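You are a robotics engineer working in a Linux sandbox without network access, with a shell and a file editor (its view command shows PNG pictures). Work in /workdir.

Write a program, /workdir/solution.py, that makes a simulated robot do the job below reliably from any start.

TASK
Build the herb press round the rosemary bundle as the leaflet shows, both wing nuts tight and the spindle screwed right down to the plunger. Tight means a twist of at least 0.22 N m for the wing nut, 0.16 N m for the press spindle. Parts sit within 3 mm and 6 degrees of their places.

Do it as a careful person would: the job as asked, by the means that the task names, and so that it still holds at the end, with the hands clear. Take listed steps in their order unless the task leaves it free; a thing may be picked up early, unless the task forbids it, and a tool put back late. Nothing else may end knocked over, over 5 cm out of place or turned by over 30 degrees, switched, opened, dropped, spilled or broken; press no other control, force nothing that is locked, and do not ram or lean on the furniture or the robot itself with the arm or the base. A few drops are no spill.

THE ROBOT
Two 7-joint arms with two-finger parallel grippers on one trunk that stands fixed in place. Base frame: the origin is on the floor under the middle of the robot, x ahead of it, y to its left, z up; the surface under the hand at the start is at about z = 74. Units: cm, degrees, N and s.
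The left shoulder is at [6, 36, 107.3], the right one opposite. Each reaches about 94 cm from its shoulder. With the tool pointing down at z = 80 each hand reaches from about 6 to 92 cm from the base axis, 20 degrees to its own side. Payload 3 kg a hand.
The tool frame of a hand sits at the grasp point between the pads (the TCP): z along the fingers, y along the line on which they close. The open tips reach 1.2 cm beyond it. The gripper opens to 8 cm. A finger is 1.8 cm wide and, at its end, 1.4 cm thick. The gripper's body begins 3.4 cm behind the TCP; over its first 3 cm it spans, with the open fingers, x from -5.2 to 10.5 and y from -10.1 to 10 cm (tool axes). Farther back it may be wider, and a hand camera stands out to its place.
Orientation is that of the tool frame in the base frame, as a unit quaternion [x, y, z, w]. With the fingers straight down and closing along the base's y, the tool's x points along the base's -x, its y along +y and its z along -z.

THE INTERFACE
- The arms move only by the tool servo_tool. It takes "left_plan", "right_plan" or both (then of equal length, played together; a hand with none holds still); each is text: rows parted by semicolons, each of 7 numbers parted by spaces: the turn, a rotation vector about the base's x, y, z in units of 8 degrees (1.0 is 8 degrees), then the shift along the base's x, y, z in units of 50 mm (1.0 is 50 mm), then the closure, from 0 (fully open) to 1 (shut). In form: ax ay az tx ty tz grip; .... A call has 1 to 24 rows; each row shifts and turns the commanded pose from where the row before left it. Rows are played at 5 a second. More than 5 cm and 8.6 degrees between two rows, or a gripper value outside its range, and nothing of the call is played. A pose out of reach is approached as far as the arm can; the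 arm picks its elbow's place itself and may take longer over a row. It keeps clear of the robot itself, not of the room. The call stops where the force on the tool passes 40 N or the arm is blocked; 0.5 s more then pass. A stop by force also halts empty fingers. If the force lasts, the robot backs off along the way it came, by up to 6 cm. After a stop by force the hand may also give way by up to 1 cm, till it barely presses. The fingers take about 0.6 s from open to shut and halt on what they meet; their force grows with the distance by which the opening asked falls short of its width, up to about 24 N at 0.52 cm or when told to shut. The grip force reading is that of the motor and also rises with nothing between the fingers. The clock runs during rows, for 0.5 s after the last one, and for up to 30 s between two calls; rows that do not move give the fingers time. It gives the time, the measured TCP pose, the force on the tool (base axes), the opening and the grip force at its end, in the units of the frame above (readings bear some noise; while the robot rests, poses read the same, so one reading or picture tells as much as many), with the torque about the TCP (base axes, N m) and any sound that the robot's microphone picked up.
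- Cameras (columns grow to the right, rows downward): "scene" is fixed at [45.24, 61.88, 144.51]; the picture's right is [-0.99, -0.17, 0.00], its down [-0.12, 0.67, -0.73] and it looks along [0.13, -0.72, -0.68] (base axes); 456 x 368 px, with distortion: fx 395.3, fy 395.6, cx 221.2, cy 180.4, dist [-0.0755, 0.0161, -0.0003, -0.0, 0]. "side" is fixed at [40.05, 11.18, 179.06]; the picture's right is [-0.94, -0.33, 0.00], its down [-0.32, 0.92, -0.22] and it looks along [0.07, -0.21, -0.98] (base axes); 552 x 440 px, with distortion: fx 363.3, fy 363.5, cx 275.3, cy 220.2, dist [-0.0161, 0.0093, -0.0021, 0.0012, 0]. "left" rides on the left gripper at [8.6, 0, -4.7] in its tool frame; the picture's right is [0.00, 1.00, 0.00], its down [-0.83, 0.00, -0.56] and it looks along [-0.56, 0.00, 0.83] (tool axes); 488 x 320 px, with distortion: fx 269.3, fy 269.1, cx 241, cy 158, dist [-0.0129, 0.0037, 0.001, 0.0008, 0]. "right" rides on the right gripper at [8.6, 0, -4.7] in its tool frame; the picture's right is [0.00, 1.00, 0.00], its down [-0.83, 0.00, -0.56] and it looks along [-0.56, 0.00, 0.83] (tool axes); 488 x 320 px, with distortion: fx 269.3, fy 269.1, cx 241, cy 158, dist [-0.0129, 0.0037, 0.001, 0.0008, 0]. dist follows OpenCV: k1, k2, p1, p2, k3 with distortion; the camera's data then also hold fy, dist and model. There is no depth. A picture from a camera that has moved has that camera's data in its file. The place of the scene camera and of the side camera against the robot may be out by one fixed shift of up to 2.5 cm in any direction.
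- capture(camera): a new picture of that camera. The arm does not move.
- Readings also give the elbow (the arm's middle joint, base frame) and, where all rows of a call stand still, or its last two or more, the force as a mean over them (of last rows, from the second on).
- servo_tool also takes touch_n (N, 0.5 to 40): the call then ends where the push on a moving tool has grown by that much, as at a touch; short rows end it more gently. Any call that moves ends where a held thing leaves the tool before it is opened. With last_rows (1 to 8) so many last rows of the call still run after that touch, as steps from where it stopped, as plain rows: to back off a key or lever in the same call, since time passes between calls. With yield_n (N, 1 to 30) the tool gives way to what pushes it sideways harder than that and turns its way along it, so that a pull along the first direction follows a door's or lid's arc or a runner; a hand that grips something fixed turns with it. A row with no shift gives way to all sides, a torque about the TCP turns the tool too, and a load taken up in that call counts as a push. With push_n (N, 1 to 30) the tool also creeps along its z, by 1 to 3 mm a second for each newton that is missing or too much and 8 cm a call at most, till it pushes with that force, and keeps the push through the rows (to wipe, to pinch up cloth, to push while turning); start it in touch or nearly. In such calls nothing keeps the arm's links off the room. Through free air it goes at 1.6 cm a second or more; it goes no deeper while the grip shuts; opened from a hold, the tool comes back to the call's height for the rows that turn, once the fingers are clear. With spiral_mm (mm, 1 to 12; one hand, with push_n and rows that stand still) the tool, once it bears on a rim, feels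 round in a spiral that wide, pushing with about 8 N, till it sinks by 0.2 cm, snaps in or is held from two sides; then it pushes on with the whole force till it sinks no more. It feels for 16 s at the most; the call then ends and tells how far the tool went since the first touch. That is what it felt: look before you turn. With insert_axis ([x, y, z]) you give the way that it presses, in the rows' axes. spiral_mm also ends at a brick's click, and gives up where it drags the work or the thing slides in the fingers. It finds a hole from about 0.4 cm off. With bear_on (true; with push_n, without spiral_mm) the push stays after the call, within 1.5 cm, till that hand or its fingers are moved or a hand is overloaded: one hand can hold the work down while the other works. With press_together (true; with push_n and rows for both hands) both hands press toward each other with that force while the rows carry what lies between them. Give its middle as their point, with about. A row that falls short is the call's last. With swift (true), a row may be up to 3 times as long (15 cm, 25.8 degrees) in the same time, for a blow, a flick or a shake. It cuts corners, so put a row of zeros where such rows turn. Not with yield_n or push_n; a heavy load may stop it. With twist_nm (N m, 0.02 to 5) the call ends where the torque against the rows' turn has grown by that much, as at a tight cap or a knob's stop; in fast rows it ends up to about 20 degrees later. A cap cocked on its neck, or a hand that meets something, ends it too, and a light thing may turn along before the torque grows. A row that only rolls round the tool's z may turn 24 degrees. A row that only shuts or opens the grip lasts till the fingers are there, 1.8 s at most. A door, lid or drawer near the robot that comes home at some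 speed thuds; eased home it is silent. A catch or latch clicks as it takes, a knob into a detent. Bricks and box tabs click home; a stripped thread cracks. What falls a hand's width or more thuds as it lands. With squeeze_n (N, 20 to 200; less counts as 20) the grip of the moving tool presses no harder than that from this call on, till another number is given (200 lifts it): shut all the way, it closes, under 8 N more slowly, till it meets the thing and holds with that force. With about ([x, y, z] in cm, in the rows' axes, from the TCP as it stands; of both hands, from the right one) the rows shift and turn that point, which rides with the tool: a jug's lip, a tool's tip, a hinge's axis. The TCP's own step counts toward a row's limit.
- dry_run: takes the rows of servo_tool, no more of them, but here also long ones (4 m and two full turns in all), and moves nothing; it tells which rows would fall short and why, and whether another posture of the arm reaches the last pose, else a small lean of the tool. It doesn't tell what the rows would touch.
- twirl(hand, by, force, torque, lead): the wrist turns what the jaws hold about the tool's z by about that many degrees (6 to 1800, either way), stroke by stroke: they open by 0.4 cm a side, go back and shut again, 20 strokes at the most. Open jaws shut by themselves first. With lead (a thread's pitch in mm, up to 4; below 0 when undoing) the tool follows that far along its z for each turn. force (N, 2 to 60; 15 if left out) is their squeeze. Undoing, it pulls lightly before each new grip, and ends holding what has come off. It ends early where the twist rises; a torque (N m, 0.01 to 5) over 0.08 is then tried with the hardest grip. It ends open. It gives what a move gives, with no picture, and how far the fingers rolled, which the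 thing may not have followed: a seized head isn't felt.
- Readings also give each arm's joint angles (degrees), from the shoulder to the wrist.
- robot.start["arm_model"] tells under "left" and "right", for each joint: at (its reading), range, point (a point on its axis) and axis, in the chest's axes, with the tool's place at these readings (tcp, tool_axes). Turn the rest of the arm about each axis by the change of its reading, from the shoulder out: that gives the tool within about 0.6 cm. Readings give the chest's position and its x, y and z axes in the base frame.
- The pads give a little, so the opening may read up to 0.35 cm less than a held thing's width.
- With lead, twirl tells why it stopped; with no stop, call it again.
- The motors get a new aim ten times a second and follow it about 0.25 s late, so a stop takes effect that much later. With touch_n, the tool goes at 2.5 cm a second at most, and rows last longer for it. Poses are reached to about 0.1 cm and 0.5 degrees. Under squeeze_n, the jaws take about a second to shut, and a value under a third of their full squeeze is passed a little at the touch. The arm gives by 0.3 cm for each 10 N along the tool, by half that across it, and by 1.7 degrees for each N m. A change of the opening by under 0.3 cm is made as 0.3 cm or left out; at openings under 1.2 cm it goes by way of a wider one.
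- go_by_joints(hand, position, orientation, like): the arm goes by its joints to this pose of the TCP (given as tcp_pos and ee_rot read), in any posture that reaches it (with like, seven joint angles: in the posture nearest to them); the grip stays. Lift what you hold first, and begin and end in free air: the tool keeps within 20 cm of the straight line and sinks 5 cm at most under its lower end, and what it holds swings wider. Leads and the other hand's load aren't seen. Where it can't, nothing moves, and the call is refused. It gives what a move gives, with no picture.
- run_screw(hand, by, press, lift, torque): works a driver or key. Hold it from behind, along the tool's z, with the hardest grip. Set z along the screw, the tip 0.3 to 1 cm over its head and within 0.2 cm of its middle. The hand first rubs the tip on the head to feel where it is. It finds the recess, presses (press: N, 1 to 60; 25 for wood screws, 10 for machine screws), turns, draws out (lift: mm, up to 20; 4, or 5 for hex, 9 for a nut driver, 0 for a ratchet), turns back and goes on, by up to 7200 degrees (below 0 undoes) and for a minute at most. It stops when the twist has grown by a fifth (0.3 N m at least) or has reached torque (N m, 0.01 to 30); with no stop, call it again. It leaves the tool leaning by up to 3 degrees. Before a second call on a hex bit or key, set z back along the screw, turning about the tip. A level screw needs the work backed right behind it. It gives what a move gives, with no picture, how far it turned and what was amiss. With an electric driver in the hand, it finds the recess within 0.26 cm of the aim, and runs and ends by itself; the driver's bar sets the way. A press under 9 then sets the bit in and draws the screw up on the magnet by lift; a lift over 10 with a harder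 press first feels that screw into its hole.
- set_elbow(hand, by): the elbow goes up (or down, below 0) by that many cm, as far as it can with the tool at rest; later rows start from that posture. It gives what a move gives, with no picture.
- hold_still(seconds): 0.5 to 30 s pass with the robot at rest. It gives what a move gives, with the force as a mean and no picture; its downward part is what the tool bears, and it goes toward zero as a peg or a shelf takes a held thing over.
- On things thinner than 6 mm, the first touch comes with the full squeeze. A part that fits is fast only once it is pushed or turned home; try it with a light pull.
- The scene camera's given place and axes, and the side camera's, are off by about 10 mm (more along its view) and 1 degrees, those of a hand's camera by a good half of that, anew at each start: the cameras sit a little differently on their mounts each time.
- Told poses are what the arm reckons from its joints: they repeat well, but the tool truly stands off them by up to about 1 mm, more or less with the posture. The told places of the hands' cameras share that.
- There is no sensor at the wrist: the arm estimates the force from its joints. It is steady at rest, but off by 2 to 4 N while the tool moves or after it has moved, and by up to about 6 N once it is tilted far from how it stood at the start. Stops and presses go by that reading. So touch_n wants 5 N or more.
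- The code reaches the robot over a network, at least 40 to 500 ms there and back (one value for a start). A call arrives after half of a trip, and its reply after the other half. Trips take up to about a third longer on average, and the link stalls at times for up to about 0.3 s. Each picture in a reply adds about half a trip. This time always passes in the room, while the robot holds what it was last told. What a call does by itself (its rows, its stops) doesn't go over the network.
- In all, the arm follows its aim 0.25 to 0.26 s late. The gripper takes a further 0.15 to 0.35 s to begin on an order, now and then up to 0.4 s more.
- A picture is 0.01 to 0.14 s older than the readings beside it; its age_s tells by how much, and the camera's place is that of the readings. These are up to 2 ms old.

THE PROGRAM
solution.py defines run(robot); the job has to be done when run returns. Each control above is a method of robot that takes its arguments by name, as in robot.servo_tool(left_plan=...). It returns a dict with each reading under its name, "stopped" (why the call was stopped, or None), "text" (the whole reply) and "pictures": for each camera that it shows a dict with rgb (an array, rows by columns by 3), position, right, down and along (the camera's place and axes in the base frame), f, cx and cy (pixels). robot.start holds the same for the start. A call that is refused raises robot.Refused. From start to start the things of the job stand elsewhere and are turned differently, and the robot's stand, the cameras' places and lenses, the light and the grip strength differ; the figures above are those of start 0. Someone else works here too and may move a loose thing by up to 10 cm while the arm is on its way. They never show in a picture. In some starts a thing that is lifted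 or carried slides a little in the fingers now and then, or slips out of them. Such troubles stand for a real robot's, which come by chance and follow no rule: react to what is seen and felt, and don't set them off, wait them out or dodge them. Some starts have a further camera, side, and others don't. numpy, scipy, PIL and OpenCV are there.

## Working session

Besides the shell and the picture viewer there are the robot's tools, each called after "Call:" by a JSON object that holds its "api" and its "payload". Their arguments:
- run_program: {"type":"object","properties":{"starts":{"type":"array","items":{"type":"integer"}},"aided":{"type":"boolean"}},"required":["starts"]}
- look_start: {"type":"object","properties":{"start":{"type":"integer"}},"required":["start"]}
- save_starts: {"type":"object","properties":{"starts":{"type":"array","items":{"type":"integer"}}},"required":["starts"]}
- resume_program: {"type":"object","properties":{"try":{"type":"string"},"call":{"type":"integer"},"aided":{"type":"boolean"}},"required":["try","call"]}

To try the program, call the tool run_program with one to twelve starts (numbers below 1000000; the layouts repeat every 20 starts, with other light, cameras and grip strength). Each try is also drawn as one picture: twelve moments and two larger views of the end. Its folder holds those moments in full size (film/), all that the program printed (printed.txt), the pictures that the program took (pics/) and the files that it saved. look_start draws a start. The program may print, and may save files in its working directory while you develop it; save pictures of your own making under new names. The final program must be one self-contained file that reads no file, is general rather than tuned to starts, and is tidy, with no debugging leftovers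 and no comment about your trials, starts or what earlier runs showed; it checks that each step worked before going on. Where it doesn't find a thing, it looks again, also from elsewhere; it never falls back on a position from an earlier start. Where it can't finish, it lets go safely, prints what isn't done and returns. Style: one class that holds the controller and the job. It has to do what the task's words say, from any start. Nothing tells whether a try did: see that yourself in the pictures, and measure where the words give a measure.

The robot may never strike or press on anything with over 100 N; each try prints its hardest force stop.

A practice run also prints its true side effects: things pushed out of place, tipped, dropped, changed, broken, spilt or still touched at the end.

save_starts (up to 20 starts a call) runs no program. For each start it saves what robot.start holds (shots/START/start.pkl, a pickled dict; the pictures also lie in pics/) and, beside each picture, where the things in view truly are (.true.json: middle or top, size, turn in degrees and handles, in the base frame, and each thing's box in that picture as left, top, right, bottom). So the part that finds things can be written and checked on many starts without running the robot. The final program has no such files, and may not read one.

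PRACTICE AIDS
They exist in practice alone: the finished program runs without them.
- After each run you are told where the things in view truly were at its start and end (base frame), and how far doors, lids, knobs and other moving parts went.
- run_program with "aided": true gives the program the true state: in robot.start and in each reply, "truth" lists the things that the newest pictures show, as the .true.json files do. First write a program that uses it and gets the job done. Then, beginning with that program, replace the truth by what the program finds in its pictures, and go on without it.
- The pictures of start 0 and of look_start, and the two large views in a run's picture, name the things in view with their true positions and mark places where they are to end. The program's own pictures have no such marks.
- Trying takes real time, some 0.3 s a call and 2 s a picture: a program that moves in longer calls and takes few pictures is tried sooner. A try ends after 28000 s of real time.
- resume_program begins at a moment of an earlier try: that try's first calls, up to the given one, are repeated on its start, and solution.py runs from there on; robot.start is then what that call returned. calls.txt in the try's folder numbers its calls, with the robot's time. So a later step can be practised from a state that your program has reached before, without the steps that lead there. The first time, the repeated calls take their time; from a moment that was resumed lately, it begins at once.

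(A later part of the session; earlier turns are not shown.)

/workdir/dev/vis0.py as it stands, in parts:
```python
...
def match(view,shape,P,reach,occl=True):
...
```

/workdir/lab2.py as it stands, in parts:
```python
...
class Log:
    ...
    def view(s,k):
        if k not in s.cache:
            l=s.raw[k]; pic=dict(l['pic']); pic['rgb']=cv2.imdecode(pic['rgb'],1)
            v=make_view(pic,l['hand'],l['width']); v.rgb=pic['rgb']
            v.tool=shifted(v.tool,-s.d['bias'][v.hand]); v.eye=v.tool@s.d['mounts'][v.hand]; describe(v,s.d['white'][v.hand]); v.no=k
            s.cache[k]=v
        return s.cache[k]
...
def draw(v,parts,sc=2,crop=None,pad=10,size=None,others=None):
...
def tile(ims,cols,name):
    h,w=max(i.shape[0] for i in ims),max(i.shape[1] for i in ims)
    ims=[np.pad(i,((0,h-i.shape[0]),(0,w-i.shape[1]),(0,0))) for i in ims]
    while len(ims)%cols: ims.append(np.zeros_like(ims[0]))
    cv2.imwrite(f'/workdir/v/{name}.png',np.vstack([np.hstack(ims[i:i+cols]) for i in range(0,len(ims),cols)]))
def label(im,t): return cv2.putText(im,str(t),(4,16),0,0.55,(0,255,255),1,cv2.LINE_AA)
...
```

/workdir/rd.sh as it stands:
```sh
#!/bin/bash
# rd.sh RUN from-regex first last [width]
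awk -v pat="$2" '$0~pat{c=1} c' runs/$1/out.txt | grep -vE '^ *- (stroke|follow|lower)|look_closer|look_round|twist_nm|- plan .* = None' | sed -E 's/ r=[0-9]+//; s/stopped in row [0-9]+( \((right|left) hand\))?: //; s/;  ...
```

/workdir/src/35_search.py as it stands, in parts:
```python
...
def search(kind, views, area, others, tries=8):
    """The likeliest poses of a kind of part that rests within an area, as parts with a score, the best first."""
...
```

```bash
cd /workdir; ./rd.sh 037_start402 'install plunger' 1 60 230
```

```text
> install plunger [61.23 27.11 76.54] tilt 0.0 sc 1.05 ERR [-0.07 0.01 0.04] ttilt 0 on tube [0.0 0.0 5.0] t=249.9 n=132
  - plan plunger list290 = way(l [61.2 27.1 77.4] lean 0 roll -10 str 48 glean 0 at [0.0 0.0 2.6] cost 0.1) 
  > grasp plunger way(l [61.2 27.1 77.4] lean 0 roll -10 str 48 glean 0 at [0.0 0.0 2.6] cost 0.1) t=249.9 n=134
    - confirm plunger view46 = True plunger [61.23 27.13 76.50] tilt 0.0 sc 1.05 ERR [-0.07 0.03 -0.00] ttilt 0 rate 1.15
    . 137 l1  p=[61.26, 27.1, 81.97] F=[-1.4, 0.0, -0.8] M=-0.07 w=4.82 g=0.0  
    . 138 l10 {'touch_n': 9} p=[61.25, 27.1, 77.46] F=[-1.1, 0.1, 0.3] M=-0.03 w=4.82 g=0.1  
    . 139 l1 {'squeeze_n': 200} p=[61.25, 27.11, 77.47] F=[-1.1, 0.1, 0.3] M=-0.02 w=1.8 g=29.4  
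  < grasp = True 
  . 140 l6 {'touch_n': 15} p=[61.26, 27.14, 83.4] F=[-2.6, -0.5, -2.2] M=-0.13 w=1.8 g=29.5  
  - measure_load view47 = True plunger [61.26 27.16 82.55] tilt 0.3 sc 1.05 ERR [-0.04 0.06 0.05] ttilt 0 held [0.00 -0.00 2.60] ax [-0.00 0.00 -1.00] 1.20 []
  > put on tube [0.0 0.0 5.0] t=268.8 n=141
    . 143 l9  p=[59.12, 6.93, 88.3] F=[-2.4, 0.1, -0.2] M=-0.15 w=0.0 g=23.4 STOP the held thing left the tool
  < put = False 
  > find plunger [59.09 6.95 87.40] tilt 0.2 sc 0.00 ERR [-1.01 -4.65 7.70] ttilt 68 t=272.0 n=144
  < find = True plunger [59.59 9.42 78.66] tilt 117.3 ERR [-0.51 -2.18 -1.04] ttilt 68
  > make_room plunger [59.59 9.42 78.66] tilt 117.3 ERR [-0.51 -2.18 -1.04] ttilt 68 t=281.8 n=150
  < make_room = None 
  > find plunger [59.59 9.42 78.66] tilt 117.3 sc 0.00 ERR [-0.51 -2.18 -1.04] ttilt 68 t=281.8 n=150
  < find = True plunger [59.61 9.43 78.71] tilt 116.5 ERR [-0.49 -2.17 -0.99] ttilt 68
  > make_room plunger [59.61 9.43 78.71] tilt 116.5 ERR [-0.49 -2.17 -0.99] ttilt 68 t=297.4 n=156
  < make_room = None 
  > find plunger [59.61 9.43 78.71] tilt 116.5 sc 0.00 ERR [-0.49 -2.17 -0.99] ttilt 68 t=297.4 n=156
  < find = True plunger [59.75 9.56 78.74] tilt 118.7 ERR [-0.35 -2.04 -0.96] ttilt 68
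  > make_room plunger [59.75 9.56 78.74] tilt 118.7 ERR [-0.35 -2.04 -0.96] ttilt 68 t=311.5 n=162
  < make_room = None 
  > find plunger [59.75 9.56 78.74] tilt 118.7 sc 0.00 ERR [-0.35 -2.04 -0.96] ttilt 68 t=311.5 n=162
  < find = True plunger [59.75 9.61 78.75] tilt 119.8 ERR [-0.35 -1.99 -0.95] ttilt 68
  > make_room plunger [59.75 9.61 78.75] tilt 119.8 ERR [-0.35 -1.99 -0.95] ttilt 68 t=325.5 n=168
  < make_room = None 
  > find plunger [59.75 9.61 78.75] tilt 119.8 sc 0.00 ERR [-0.35 -1.99 -0.95] ttilt 68 t=325.5 n=168
  < find = True plunger [59.76 9.65 78.79] tilt 120.3 ERR [-0.34 -1.95 -0.91] ttilt 68
  > make_room plunger [59.76 9.65 78.79] tilt 120.3 ERR [-0.34 -1.95 -0.91] ttilt 68 t=339.5 n=174
  < make_room = None 
  > find plunger [59.76 9.65 78.79] tilt 120.3 sc 0.00 ERR [-0.34 -1.95 -0.91] ttilt 68 t=339.5 n=174
  < find = True plunger [60.01 9.16 78.65] tilt 116.4 ERR [-0.09 -2.44 -1.05] ttilt 68
  > make_room plunger [60.01 9.16 78.65] tilt 116.4 ERR [-0.09 -2.44 -1.05] ttilt 68 t=353.5 n=180
Traceback (most recent call last):
  File "solution.py", line 1882, in g
    try: return f(self)
                ~^^^^^^
  File "solution.py", line 1766, in build
    self.install(max(loose, key=lambda part: part.score + 0.2 * part.pose[2, 2]), target)
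    ~~~~~~~~~~~~^^^^^^^^^^^^^^^^^^^^^^^^^^^^^^^^^^^^^^^^^^^^^^^^^^^^^^^^^^^^^^^^^^^^^^^^^
  File "solution.py", line 1822, in g
    try: r=f(self,*a,**k)
           ~^^^^^^^^^^^^^
  File "solution.py", line 1636, in install
    self.carry(part, target)
    ~~~~~~~~~~^^^^^^^^^^^^^^
  File "solution.py", line 1601, in carry
    self.make_room(part)
    ~~~~~~~~~~~~~~^^^^^^
  File "solution.py", line 1822, in g
    try: r=f(self,*a,**k)
           ~^^^^^^^^^^^^^
  File "solution.py", line 1574, in make_room
    raise RuntimeError(f"no hand can get at the {part.kind}")
RuntimeError: no hand can get at the plunger

end 361.6 real 1187 ['plunger', 'sleeve', 'sleeve', 'crossbar', 'nut', 'nut', 'spindle']
```

```bash
cd /workdir && ./rd.sh 037_start406 'install nut' 1 90 230
```

```text
> install nut [67.59 -32.20 75.88] tilt 0.0 sc 0.79 ERR [-0.01 -0.10 -0.02] ttilt 0 on base [-7.8 0.0 14.8] t=438.5 n=229
  > find nut [67.59 -32.20 75.88] tilt 0.0 sc 0.79 ERR [-0.01 -0.10 -0.02] ttilt 0 t=438.5 n=229
  < find = True nut [67.58 -32.22 75.87] tilt 0.0 ERR [-0.02 -0.12 -0.03] ttilt 0
  - plan nut list37 = way(r [67.6 -32.2 76.3] lean 0 roll 51 str 54 glean 0 at [0.0 0.0 1.6] cost 0.3) 
  > grasp nut way(r [67.6 -32.2 76.3] lean 0 roll 51 str 54 glean 0 at [0.0 0.0 1.6] cost 0.3) t=453.2 n=238
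    - confirm nut view70 = True nut [67.58 -32.21 75.87] tilt 0.0 ERR [-0.02 -0.11 -0.03] ttilt 0 rate 1.18
    . 241 r1  p=[67.58, -32.27, 80.82] F=[1.0, -1.4, 0.1] M=0.08 w=3.96 g=0.2  
    . 242 r10 {'touch_n': 9} p=[67.6, -32.27, 76.33] F=[1.0, -0.1, -0.1] M=-0.02 w=3.96 g=0.1  
    . 243 r1 {'squeeze_n': 200} p=[67.59, -32.29, 76.34] F=[1.0, -0.2, 0.0] M=-0.02 w=1.58 g=44.7  
  < grasp = True 
  . 244 r5 {'touch_n': 15} p=[67.67, -32.27, 82.35] F=[1.5, -0.7, -0.8] M=-0.05 w=1.58 g=44.2  
  - measure_load view71 = True nut [67.63 -32.25 81.88] tilt 0.1 ERR [0.03 -0.15 -0.02] ttilt 0 held [0.00 0.00 1.55] ax [-0.00 0.00 -1.00] 1.15 []
  > put on base [-7.8 0.0 14.8] t=467.5 n=245
    - measure_load view72 = True nut [74.17 -9.70 92.62] tilt 0.2 ERR [0.07 -0.10 -0.08] ttilt 0 held [0.00 0.00 1.55] ax [-0.00 0.00 -1.00] 1.16 []
    . 249 r1  p=[74.34, -9.68, 93.08] F=[0.8, -1.2, -1.7] M=0.0 w=1.58 g=45.2  
    > insert right [74.29 -9.66 90.35] on base [-7.8 0.0 14.8] [0.00 0.00 0.00] t=473.3 n=249
      . 250 r5 {'touch_n': 8} p=[74.29, -9.64, 91.13] F=[0.2, -1.1, 0.0] M=0.01 w=1.58 g=44.4  
        . 251 r9 {'touch_n': 6} p=[74.25, -9.68, 90.26] F=[0.4, 0.3, -3.2] M=-0.05 w=1.58 g=45.0 STOP touch; 
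    < insert = True 
  < put = True 
  > screw_down nut [74.29 -9.66 89.88] tilt 0.0 ERR [0.09 -0.06 -0.02] ttilt 0 on base [-7.8 0.0 14.8] t=477.0 n=251
    . 252 r1  p=[74.28, -9.69, 90.5] F=[0.4, -0.8, -1.1] M=-0.06 w=1.58 g=44.8  
    . 254 r1  p=[74.35, -9.65, 90.61] F=[0.5, -0.9, 0.1] M=-0.16 w=5.21 g=0.2  heard: thud
    . 256 r1  p=[74.31, -9.64, 90.5] F=[1.1, -0.7, -0.6] M=-0.13 w=0.0 g=35.0  
    . 258 r1  p=[74.31, -9.64, 90.43] F=[0.5, -1.8, 1.4] M=-0.08 w=5.18 g=0.0  
  < screw_down = False nut [74.29 -9.67 89.72] tilt 0.0 sc 0.00 ERR [12.39 12.43 14.12] ttilt 90
  > find nut [74.29 -9.67 89.72] tilt 0.0 sc 0.00 ERR [12.39 12.43 14.12] ttilt 90 t=496.2 n=259
        . 273 r1  p=[85.46, -20.7, 84.1] F=[1.0, 0.0, 0.7] M=0.05 w=7.97 g=0.1  
  < find = True nut [68.29 -4.64 76.80] tilt 64.0 ERR [6.39 17.46 1.20] ttilt 90
  > make_room nut [68.29 -4.64 76.80] tilt 64.0 ERR [6.39 17.46 1.20] ttilt 90 t=578.5 n=296
  < make_room = None 
  > find nut [68.29 -4.64 76.80] tilt 64.0 sc 0.00 ERR [6.39 17.46 1.20] ttilt 90 t=578.5 n=296
        . 297 elbow right [28.4, -33.11, 130.9] t=584.4 ['right hand out of reach, approached as far as the arm can: row 1']
  < find = True nut [68.00 -2.52 76.33] tilt 94.3 ERR [6.10 19.58 0.73] ttilt 90
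  > make_room nut [68.00 -2.52 76.33] tilt 94.3 ERR [6.10 19.58 0.73] ttilt 90 t=595.7 n=303
  < make_room = None 
  > find nut [68.00 -2.52 76.33] tilt 94.3 sc 0.00 ERR [6.10 19.58 0.73] ttilt 90 t=595.7 n=303
    > survey <bound method look of <<run_path>.HerbPress object at 0x7fbfb12cc830>> t=685.4 n=340
      . 341 l1  p=[45.06, 47.98, 104.03] F=[0.3, 0.6, 0.2] M=-0.03 w=7.97 g=0.1  
    < survey = list16 
  < find = True nut [68.27 -4.47 76.12] tilt 77.5 ERR [6.37 17.63 0.52] ttilt 90
  > make_room nut [68.27 -4.47 76.12] tilt 77.5 ERR [6.37 17.63 0.52] ttilt 90 t=787.7 n=388
  < make_room = None 
  > find nut [68.27 -4.47 76.12] tilt 77.5 sc 0.00 ERR [6.37 17.63 0.52] ttilt 90 t=787.7 n=388
  < find = True nut [69.28 -5.05 76.46] tilt 97.4 ERR [7.38 17.05 0.86] ttilt 90
  > make_room nut [69.28 -5.05 76.46] tilt 97.4 ERR [7.38 17.05 0.86] ttilt 90 t=805.0 n=394
  < make_room = None 
  > find nut [69.28 -5.05 76.46] tilt 97.4 sc 0.00 ERR [7.38 17.05 0.86] ttilt 90 t=805.0 n=394
  < find = True nut [68.08 -3.94 76.59] tilt 9.4 ERR [6.18 18.16 0.99] ttilt 90
  > make_room nut [68.08 -3.94 76.59] tilt 9.4 ERR [6.18 18.16 0.99] ttilt 90 t=821.6 n=400
  < make_room = None 
  > find nut [68.08 -3.94 76.59] tilt 9.4 sc 0.00 ERR [6.18 18.16 0.99] ttilt 90 t=821.6 n=400
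  < find = True nut [69.23 -5.05 76.05] tilt 96.8 ERR [7.33 17.05 0.45] ttilt 90
  > make_room nut [69.23 -5.05 76.05] tilt 96.8 ERR [7.33 17.05 0.45] ttilt 90 t=837.4 n=406
Traceback (most recent call last):
  File "solution.py", line 1882, in g
    try: return f(self)
                ~^^^^^^
  File "solution.py", line 1766, in build
    self.install(max(loose, key=lambda part: part.score + 0.2 * part.pose[2, 2]), target)
    ~~~~~~~~~~~~^^^^^^^^^^^^^^^^^^^^^^^^^^^^^^^^^^^^^^^^^^^^^^^^^^^^^^^^^^^^^^^^^^^^^^^^^
  File "solution.py", line 1822, in g
    try: r=f(self,*a,**k)
           ~^^^^^^^^^^^^^
  File "solution.py", line 1636, in install
    self.carry(part, target)
    ~~~~~~~~~~^^^^^^^^^^^^^^
  File "solution.py", line 1601, in carry
    self.make_room(part)
    ~~~~~~~~~~~~~~^^^^^^
  File "solution.py", line 1822, in g
    try: r=f(self,*a,**k)
           ~^^^^^^^^^^^^^
  File "solution.py", line 1574, in make_room
    raise RuntimeError(f"no hand can get at the {part.kind}")
RuntimeError: no hand can get at the nut

. 408 elbow right [3.91, -28.81, 139.11] t=848.4 ['right hand out of reach, approached as far as the arm can: row 1']
end 849.8 real 2208 ['nut', 'nut', 'spindle']
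```

```bash
cd /workdir && sed -n '/> screw_down nut/,/< screw_down/p' runs/037_start406/out.txt | cut -c1-260; echo; sed -n '/> screw_down nut/,/< screw_down/p' runs/037_start405/out.txt | cut -c1-260 | head -20; grep -nE "^(25[0-9]) " runs/037_start406/calls.txt | cut -c1-200; ls runs/037_start406 runs/037_start406/film
```

```text
  > screw_down nut [74.29 -9.66 89.88] tilt 0.0 sc 1.00 ERR [0.09 -0.06 -0.02] ttilt 0 yaw 108/-79 on base [-7.8 0.0 14.8] t=477.0 n=251 r=1464
    . 252 r1  p=[74.28, -9.69, 90.5] F=[0.4, -0.8, -1.1] M=-0.06 w=1.58 g=44.8 q=[34 79 -28 61 -74]  
      . 253 r23 {'twist_nm': 0.42000000000000004} p=[74.34, -9.63, 90.63] F=[0.7, -1.1, 0.2] M=-0.14 w=1.51 g=44.9 q=[4 79 -3 58 91]  
    - stroke . 360 = True [74.29 -9.66 88.73]
    . 254 r1  p=[74.35, -9.65, 90.61] F=[0.5, -0.9, 0.1] M=-0.16 w=5.21 g=0.2 q=[4 79 -3 58 92]  heard: thud
    . 256 r1  p=[74.31, -9.64, 90.5] F=[1.1, -0.7, -0.6] M=-0.13 w=0.0 g=35.0 q=[34 78 -29 62 -76]  
      . 257 r10 {'twist_nm': 0.55} p=[74.31, -9.62, 90.43] F=[0.5, -1.8, 1.3] M=-0.07 w=0.0 g=34.5 q=[4 79 -3 58 92]  
    - stroke . 360 = True [74.29 -9.67 88.66]
    . 258 r1  p=[74.31, -9.64, 90.43] F=[0.5, -1.8, 1.4] M=-0.08 w=5.18 g=0.0 q=[4 79 -3 58 91]  
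  < screw_down = False nut [74.29 -9.67 89.72] tilt 0.0 sc 0.00 ERR [12.39 12.43 14.12] ttilt 90 yaw -69/-58

  > screw_down nut [64.53 -19.22 89.88] tilt 0.0 sc 1.00 ERR [0.03 -0.02 -0.02] ttilt 0 yaw 110/114 on base [-7.8 0.0 14.8] t=504.7 n=280 r=1551
    . 281 r1  p=[64.54, -19.29, 90.24] F=[0.6, -1.9, -1.6] M=0.27 w=1.6 g=36.2 q=[35 114 -22 45 -80]  
      . 282 r24 {'twist_nm': 0.42000000000000004} p=[64.49, -19.16, 90.19] F=[-2.2, 3.9, -6.5] M=0.26 w=1.6 g=36.8 q=[3 114 -2 43 91]  
    - stroke . 360 = True [64.53 -19.22 88.73]
    . 283 r1  p=[64.5, -19.16, 90.2] F=[-1.4, 0.8, -0.2] M=0.22 w=5.2 g=0.1 q=[3 114 -2 43 91]  
    . 285 r1  p=[64.5, -19.23, 90.39] F=[-2.0, -0.1, 0.1] M=0.27 w=1.6 g=35.9 q=[31 114 -18 45 -78]  
      . 286 r9 {'twist_nm': 0.55} p=[64.51, -19.24, 90.33] F=[-1.1, 0.0, -0.7] M=0.09 w=1.6 g=35.6 q=[2 114 -1 43 91]  
    - stroke . 360 = True [64.52 -19.18 88.66]
    . 287 r1  p=[64.51, -19.24, 90.33] F=[-0.8, 0.2, -0.7] M=0.1 w=5.2 g=0.1 q=[2 114 -1 43 91]  
    . 289 r1  p=[64.52, -19.26, 90.32] F=[-0.7, -1.5, -0.5] M=0.07 w=1.6 g=35.5 q=[32 114 -20 45 -77]  
      . 290 r10 {'twist_nm': 0.55} p=[64.52, -19.2, 90.22] F=[-0.9, 0.3, 2.7] M=0.28 w=1.6 g=36.0 q=[1 114 -1 43 90]  
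    - stroke . 360 = True [64.52 -19.18 88.59]
    . 291 r1  p=[64.51, -19.2, 90.21] F=[-0.6, 0.5, 0.2] M=0.28 w=5.2 g=0.1 q=[1 114 -1 43 90]  
    . 293 r1  p=[64.51, -19.23, 90.21] F=[-1.8, 0.4, 0.3] M=0.14 w=1.6 g=36.0 q=[31 114 -19 45 -78]  
      . 294 r10 {'twist_nm': 0.55} p=[64.52, -19.26, 90.15] F=[-0.9, 0.7, 0.3] M=0.14 w=1.6 g=36.1 q=[3 114 -1 43 91]  
    - stroke . 360 = True [64.52 -19.18 88.52]
    . 295 r1  p=[64.52, -19.27, 90.15] F=[-0.7, 0.5, 0.2] M=0.17 w=5.2 g=0.0 q=[3 114 -1 43 91]  
    . 297 r1  p=[64.51, -19.27, 90.18] F=[-1.6, -0.1, 0.7] M=-0.01 w=1.6 g=35.9 q=[31 114 -18 45 -78]  
      . 298 r9 {'twist_nm': 0.55} p=[64.51, -19.2, 90.11] F=[-1.0, 0.2, 3.0] M=0.17 w=1.6 g=35.9 q=[2 114 -1 43 90]  
    - stroke . 360 = True [64.52 -19.18 88.45]
250:250 475.0 s servo_tool
251:251 477.0 s servo_tool
252:252 477.9 s servo_tool
253:253 483.3 s servo_tool
254:254 484.7 s servo_tool
255:255 487.2 s servo_tool
256:256 489.0 s servo_tool
257:257 492.9 s servo_tool
258:258 494.5 s servo_tool
259:259 496.2 s servo_tool
runs/037_start406:
calls.txt
film
film.png
log.pkl
out.txt
pics
printed.txt
solution.py

runs/037_start406/film:
00_0s.png
01_39s.png
02_100s.png
03_124s.png
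04_159s.png
05_199s.png
06_266s.png
07_336s.png
08_422s.png
09_521s.png
10_688s.png
11_850s.png
```

```bash
cd /workdir && cat > t80.py <<'EOF'
from lab2 import *
L=Log('037_start402')
ks=[k for k,l in enumerate(L.raw) if 144<l['n']<=162]; print(ks)
ims=[label(draw(L.view(k),[],1),k) for k in ks[:9]]
tile(ims,3,'a')
print([t for t in L.raw[ks[0]]['truth'] if 'plunger' in t['name']])
EOF
python t80.py
```

```text
[49, 50, 51, 52, 53, 54, 55, 56, 57]
[{'name': 'red plunger', 'centre': [60.1, 11.6, 79.7], 'size': [4.3, 4.3, 3.4], 'yaw': 106.0, 'tilt': 68, 'foot_top_z': [76.8, 82.7]}]
```

View /workdir/v/a.png

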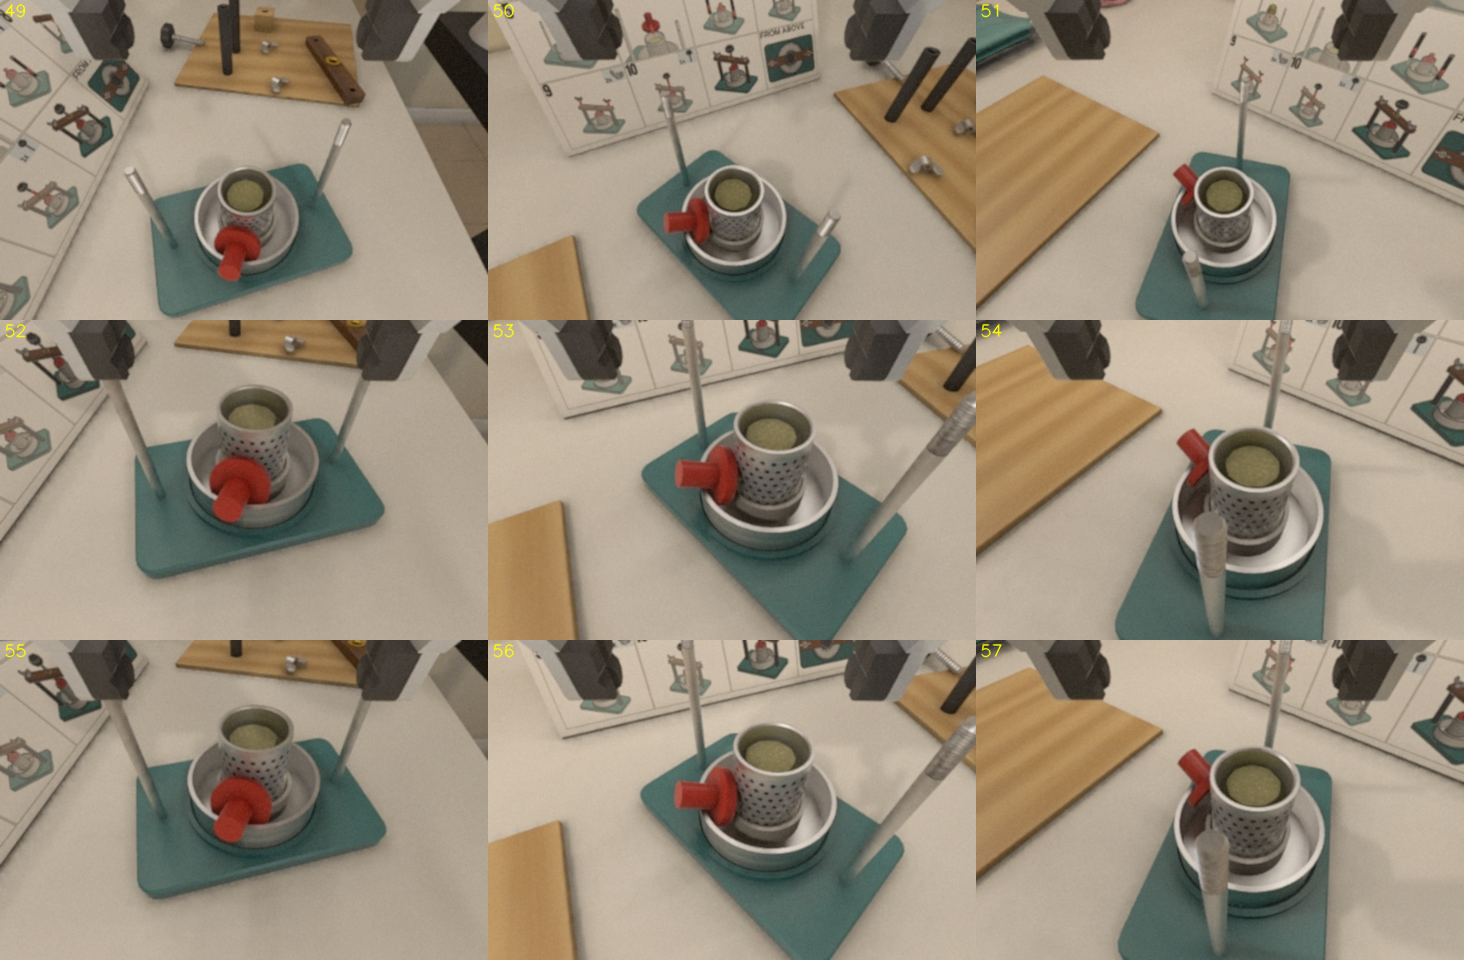

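```bash
cd /workdir && cat > t81.py <<'EOF'
import glob,re
rows=[]
for f in sorted(glob.glob('runs/0[23][0-9]_*/out.txt')):
    L=open(f).read().split('\n')
    for i,l in enumerate(L):
        if '> insert' in l and '14.8]' in l:
            j=i
            while '< insert' not in L[j] and j<len(L)-1: j+=1
            blk=L[i:j+1]
            goal=re.search(r'\[(\S+) (\S+) (\S+)\]',l).group(3)
            calls=[(re.search(r'p=\[\S+ \S+ (\S+)\]',x).group(1),re.search(r'F=\[\S+ \S+ (\S+)\]',x).group(1),'S' if 'STOP' in x else '') for x in blk if re.match(r' *\. \d+ [lr]\d',x)]
            fast=[x.split('=')[-1].strip() for x in blk if 'is_fast' in x]
            nxt=[(re.search(r'p=\[\S+ \S+ (\S+)\]',x).group(1),re.search(r'F=\[\S+ \S+ (\S+)\]',x).group(1),re.search(r'w=(\S+)',x).group(1)) for x in L[j:j+10] if re.match(r' *\. \d+ [lr]\d',x)][:4]
            print(f[5:17],goal,' '.join('/'.join(c) for c in calls[1:]),fast,L[j].split('=')[-1],'|',' '.join('/'.join(c) for c in nxt))
EOF
python t81.py > o81.txt; wc -l o81.txt; grep -v '\[\]' o81.txt | cut -c1-220; echo; grep -E '^03[67]' o81.txt | cut -c1-200
```

```text
127 o81.txt

036_start381 90.35 90.18/1.8/S []  True  | 90.43/-0.2/1.61 90.43/-1.2/1.61 90.43/-1.0/5.21 90.39/0.9/1.53
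036_start381 90.34 90.27/2.9/S []  True  | 90.27/0.3/1.61 90.19/-1.7/1.61 90.2/1.1/5.21 90.35/0.7/1.61
036_start383 90.35 90.26/0.3/S []  True  | 90.26/-2.1/1.62 90.21/-4.8/1.62 90.22/-0.9/5.22 90.38/-1.2/1.62
036_start383 90.35 90.22/-1.0/S []  True  | 90.22/-3.6/1.61 90.21/-7.2/1.53 90.22/0.0/5.22 90.37/-0.3/1.53
036_start385 90.35 90.32/2.4/S []  True  | 90.32/2.5/1.61 90.25/-0.2/1.63 90.35/1.4/5.23 90.38/0.4/1.61
036_start385 90.34 90.33/2.4/S []  True  | 90.33/2.3/1.61 90.25/-1.9/1.61 90.25/1.7/5.21 90.27/0.4/1.61
036_start386 90.35 90.31/0.8/S []  True  | 90.31/0.7/1.59 90.28/-1.3/1.59 90.38/-0.3/5.2 90.34/-1.6/1.59
036_start386 90.35 90.21/0.0/S []  True  | 90.21/-2.5/1.57 90.18/-2.5/1.5 90.33/0.0/5.2 90.31/-1.8/1.5
036_start387 90.35 90.28/-1.0/S []  True  | 90.29/-3.8/1.59 90.25/-7.1/1.53 90.26/-3.1/5.22 90.39/-1.5/1.53
036_start387 90.34 90.25/0.0/S []  True  | 90.25/-2.2/1.63 90.17/-9.4/1.63 90.19/-3.6/5.22 90.31/-5.2/1.63
036_start388 90.35 90.28/-0.1/S []  True  | 90.28/-1.9/1.62 90.25/-1.3/1.54 90.35/0.2/5.24 90.4/0.8/1.54
036_start388 90.35 90.23/1.3/S []  True  | 90.23/-1.0/1.54 90.2/-4.2/1.54 90.21/0.3/5.24 90.45/2.6/1.54
036_start390 90.35 90.23/-1.0/S []  True  | 90.23/-4.6/1.52 90.18/-5.1/1.52 90.18/0.9/5.21 90.41/0.1/1.52
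036_start390 90.35 90.34/0.1/S []  True  | 90.34/0.1/1.61 90.28/-2.7/1.61 90.33/0.6/5.21 90.41/-1.7/1.61
036_start391 90.35 90.25/-0.5/S []  True  | 90.25/-2.9/1.62 90.19/-4.5/1.62 90.19/0.9/5.21 90.41/-0.6/1.62
036_start392 90.36 90.28/2.2/S []  True  | 90.28/0.1/1.62 90.22/-4.7/1.62 90.36/0.7/5.22 90.37/0.0/1.62
036_start392 90.36 90.24/0.3/S []  True  | 90.24/-2.1/1.62 90.15/-5.8/1.62 90.16/0.6/5.22 90.36/1.2/1.62
036_start395 90.34 90.44/1.1/S []  True  | 90.32/0.9/1.59 90.17/-0.8/1.51 90.18/1.2/5.21 90.37/1.5/1.51
036_start395 90.34 90.26/2.2/S []  True  | 90.27/-0.1/1.62 90.19/-0.9/1.62 90.19/0.6/5.21 90.34/1.1/1.62
036_start396 90.35 90.22/0.3/S []  True  | 90.22/-1.9/1.6 90.19/-4.3/1.61 90.21/1.3/5.21 90.35/0.3/1.61
036_start396 90.36 90.28/0.5/S []  True  | 90.28/-1.4/1.61 90.23/-3.4/1.61 90.24/1.1/5.21 90.39/1.3/1.61
036_start398 90.34 90.3/0.3/S []  True  | 90.3/-0.1/1.63 90.24/-3.1/1.63 90.24/1.0/5.24 90.36/1.7/1.63
036_start398 90.34 90.25/1.4/S []  True  | 90.25/-1.0/1.63 90.19/-4.1/1.63 90.19/1.1/5.24 90.41/0.3/1.6
037_start400 90.34 90.28/1.0/S []  True  | 90.28/-0.7/1.59 90.21/-3.9/1.59 90.21/2.0/5.19 90.41/0.4/1.59
037_start400 90.34 90.25/0.7/S []  True  | 90.25/-1.0/1.6 90.19/-4.3/1.6 90.2/0.6/5.2 90.34/1.1/1.6
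037_start401 90.35 90.25/0.0/S []  True  | 90.25/-2.9/1.53 90.26/-2.9/1.51 90.36/0.1/5.21 90.36/-0.4/1.51
037_start401 90.35 90.35/0.1/S []  True  | 90.35/-0.1/1.55 90.28/-3.1/1.55 90.37/-0.2/5.25 90.35/-0.4/1.55
037_start403 90.35 90.38/-0.8/S []  True  | 90.38/-0.8/1.54 90.33/-0.5/1.54 90.33/-0.4/5.23 90.4/0.9/1.54
037_start403 90.35 90.32/-0.5/S []  True  | 90.32/-0.3/1.62 90.28/-2.7/1.62 90.37/-0.9/5.22 90.39/0.3/1.62
037_start404 90.35 90.21/1.9/S []  True  | 90.21/0.1/1.58 90.15/-4.3/1.58 90.15/0.8/5.18 90.38/0.4/1.58
037_start404 90.35 90.21/1.6/S []  True  | 90.21/0.7/1.55 90.18/-3.3/1.51 90.19/1.1/5.18 90.38/0.1/1.51
037_start405 90.35 90.24/0.5/S []  True  | 90.24/-1.6/1.6 90.19/-6.5/1.6 90.2/-0.2/5.2 90.39/0.1/1.6
037_start405 90.35 90.33/0.0/S []  True  | 90.33/0.1/1.6 90.28/-2.1/1.6 90.29/0.5/5.2 90.36/0.1/1.6
037_start406 90.35 90.26/-3.2/S []  True  | 90.5/-1.1/1.58 90.63/0.2/1.51 90.61/0.1/5.21 90.5/-0.6/0.0
037_start407 90.34 90.24/-0.3/S []  True  | 90.24/-3.2/1.6 90.18/-6.8/1.6 90.19/-0.8/5.2 90.35/-0.5/1.6
037_start407 90.34 90.22/-0.5/S []  True  | 90.23/-2.6/1.62 90.17/-6.3/1.62 90.17/-0.5/5.2 90.38/-0.8/1.62
037_start408 90.35 90.3/2.0/S []  True  | 90.3/2.6/1.62 90.22/0.9/1.62 90.22/1.9/5.21 90.37/0.0/1.62
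037_start408 90.35 90.3/0.7/S []  True  | 90.3/-1.5/1.62 90.23/-3.4/1.62 90.38/-0.2/5.21 90.4/1.2/1.62
037_start409 90.35 90.23/-1.4/S []  True  | 90.23/-1.8/1.51 90.15/-7.1/1.51 90.16/-0.3/5.21 90.38/-0.8/1.51
037_start409 90.35 90.24/-3.0/S []  True  | 90.55/-1.5/1.51 90.5/-0.7/1.51 90.5/-0.6/5.21 90.56/-2.1/1.51
037_start413 90.35 90.22/0.2/S []  True  | 90.22/-2.3/1.58 90.2/-2.9/1.58 90.38/0.0/5.18 90.39/0.8/1.58
037_start413 90.35 90.24/1.4/S []  True  | 90.24/-1.0/1.58 90.17/-5.9/1.58 90.18/-0.1/5.18 90.33/0.1/1.58
037_start415 90.35 90.3/-1.0/S []  True  | 90.3/-0.9/1.62 90.23/-1.6/1.62 90.34/-0.9/5.2 90.36/-1.7/1.62
037_start415 90.35 90.25/0.3/S []  True  | 90.25/-2.0/1.62 90.22/-2.8/1.62 90.23/-0.5/5.2 90.3/-1.2/1.62
```

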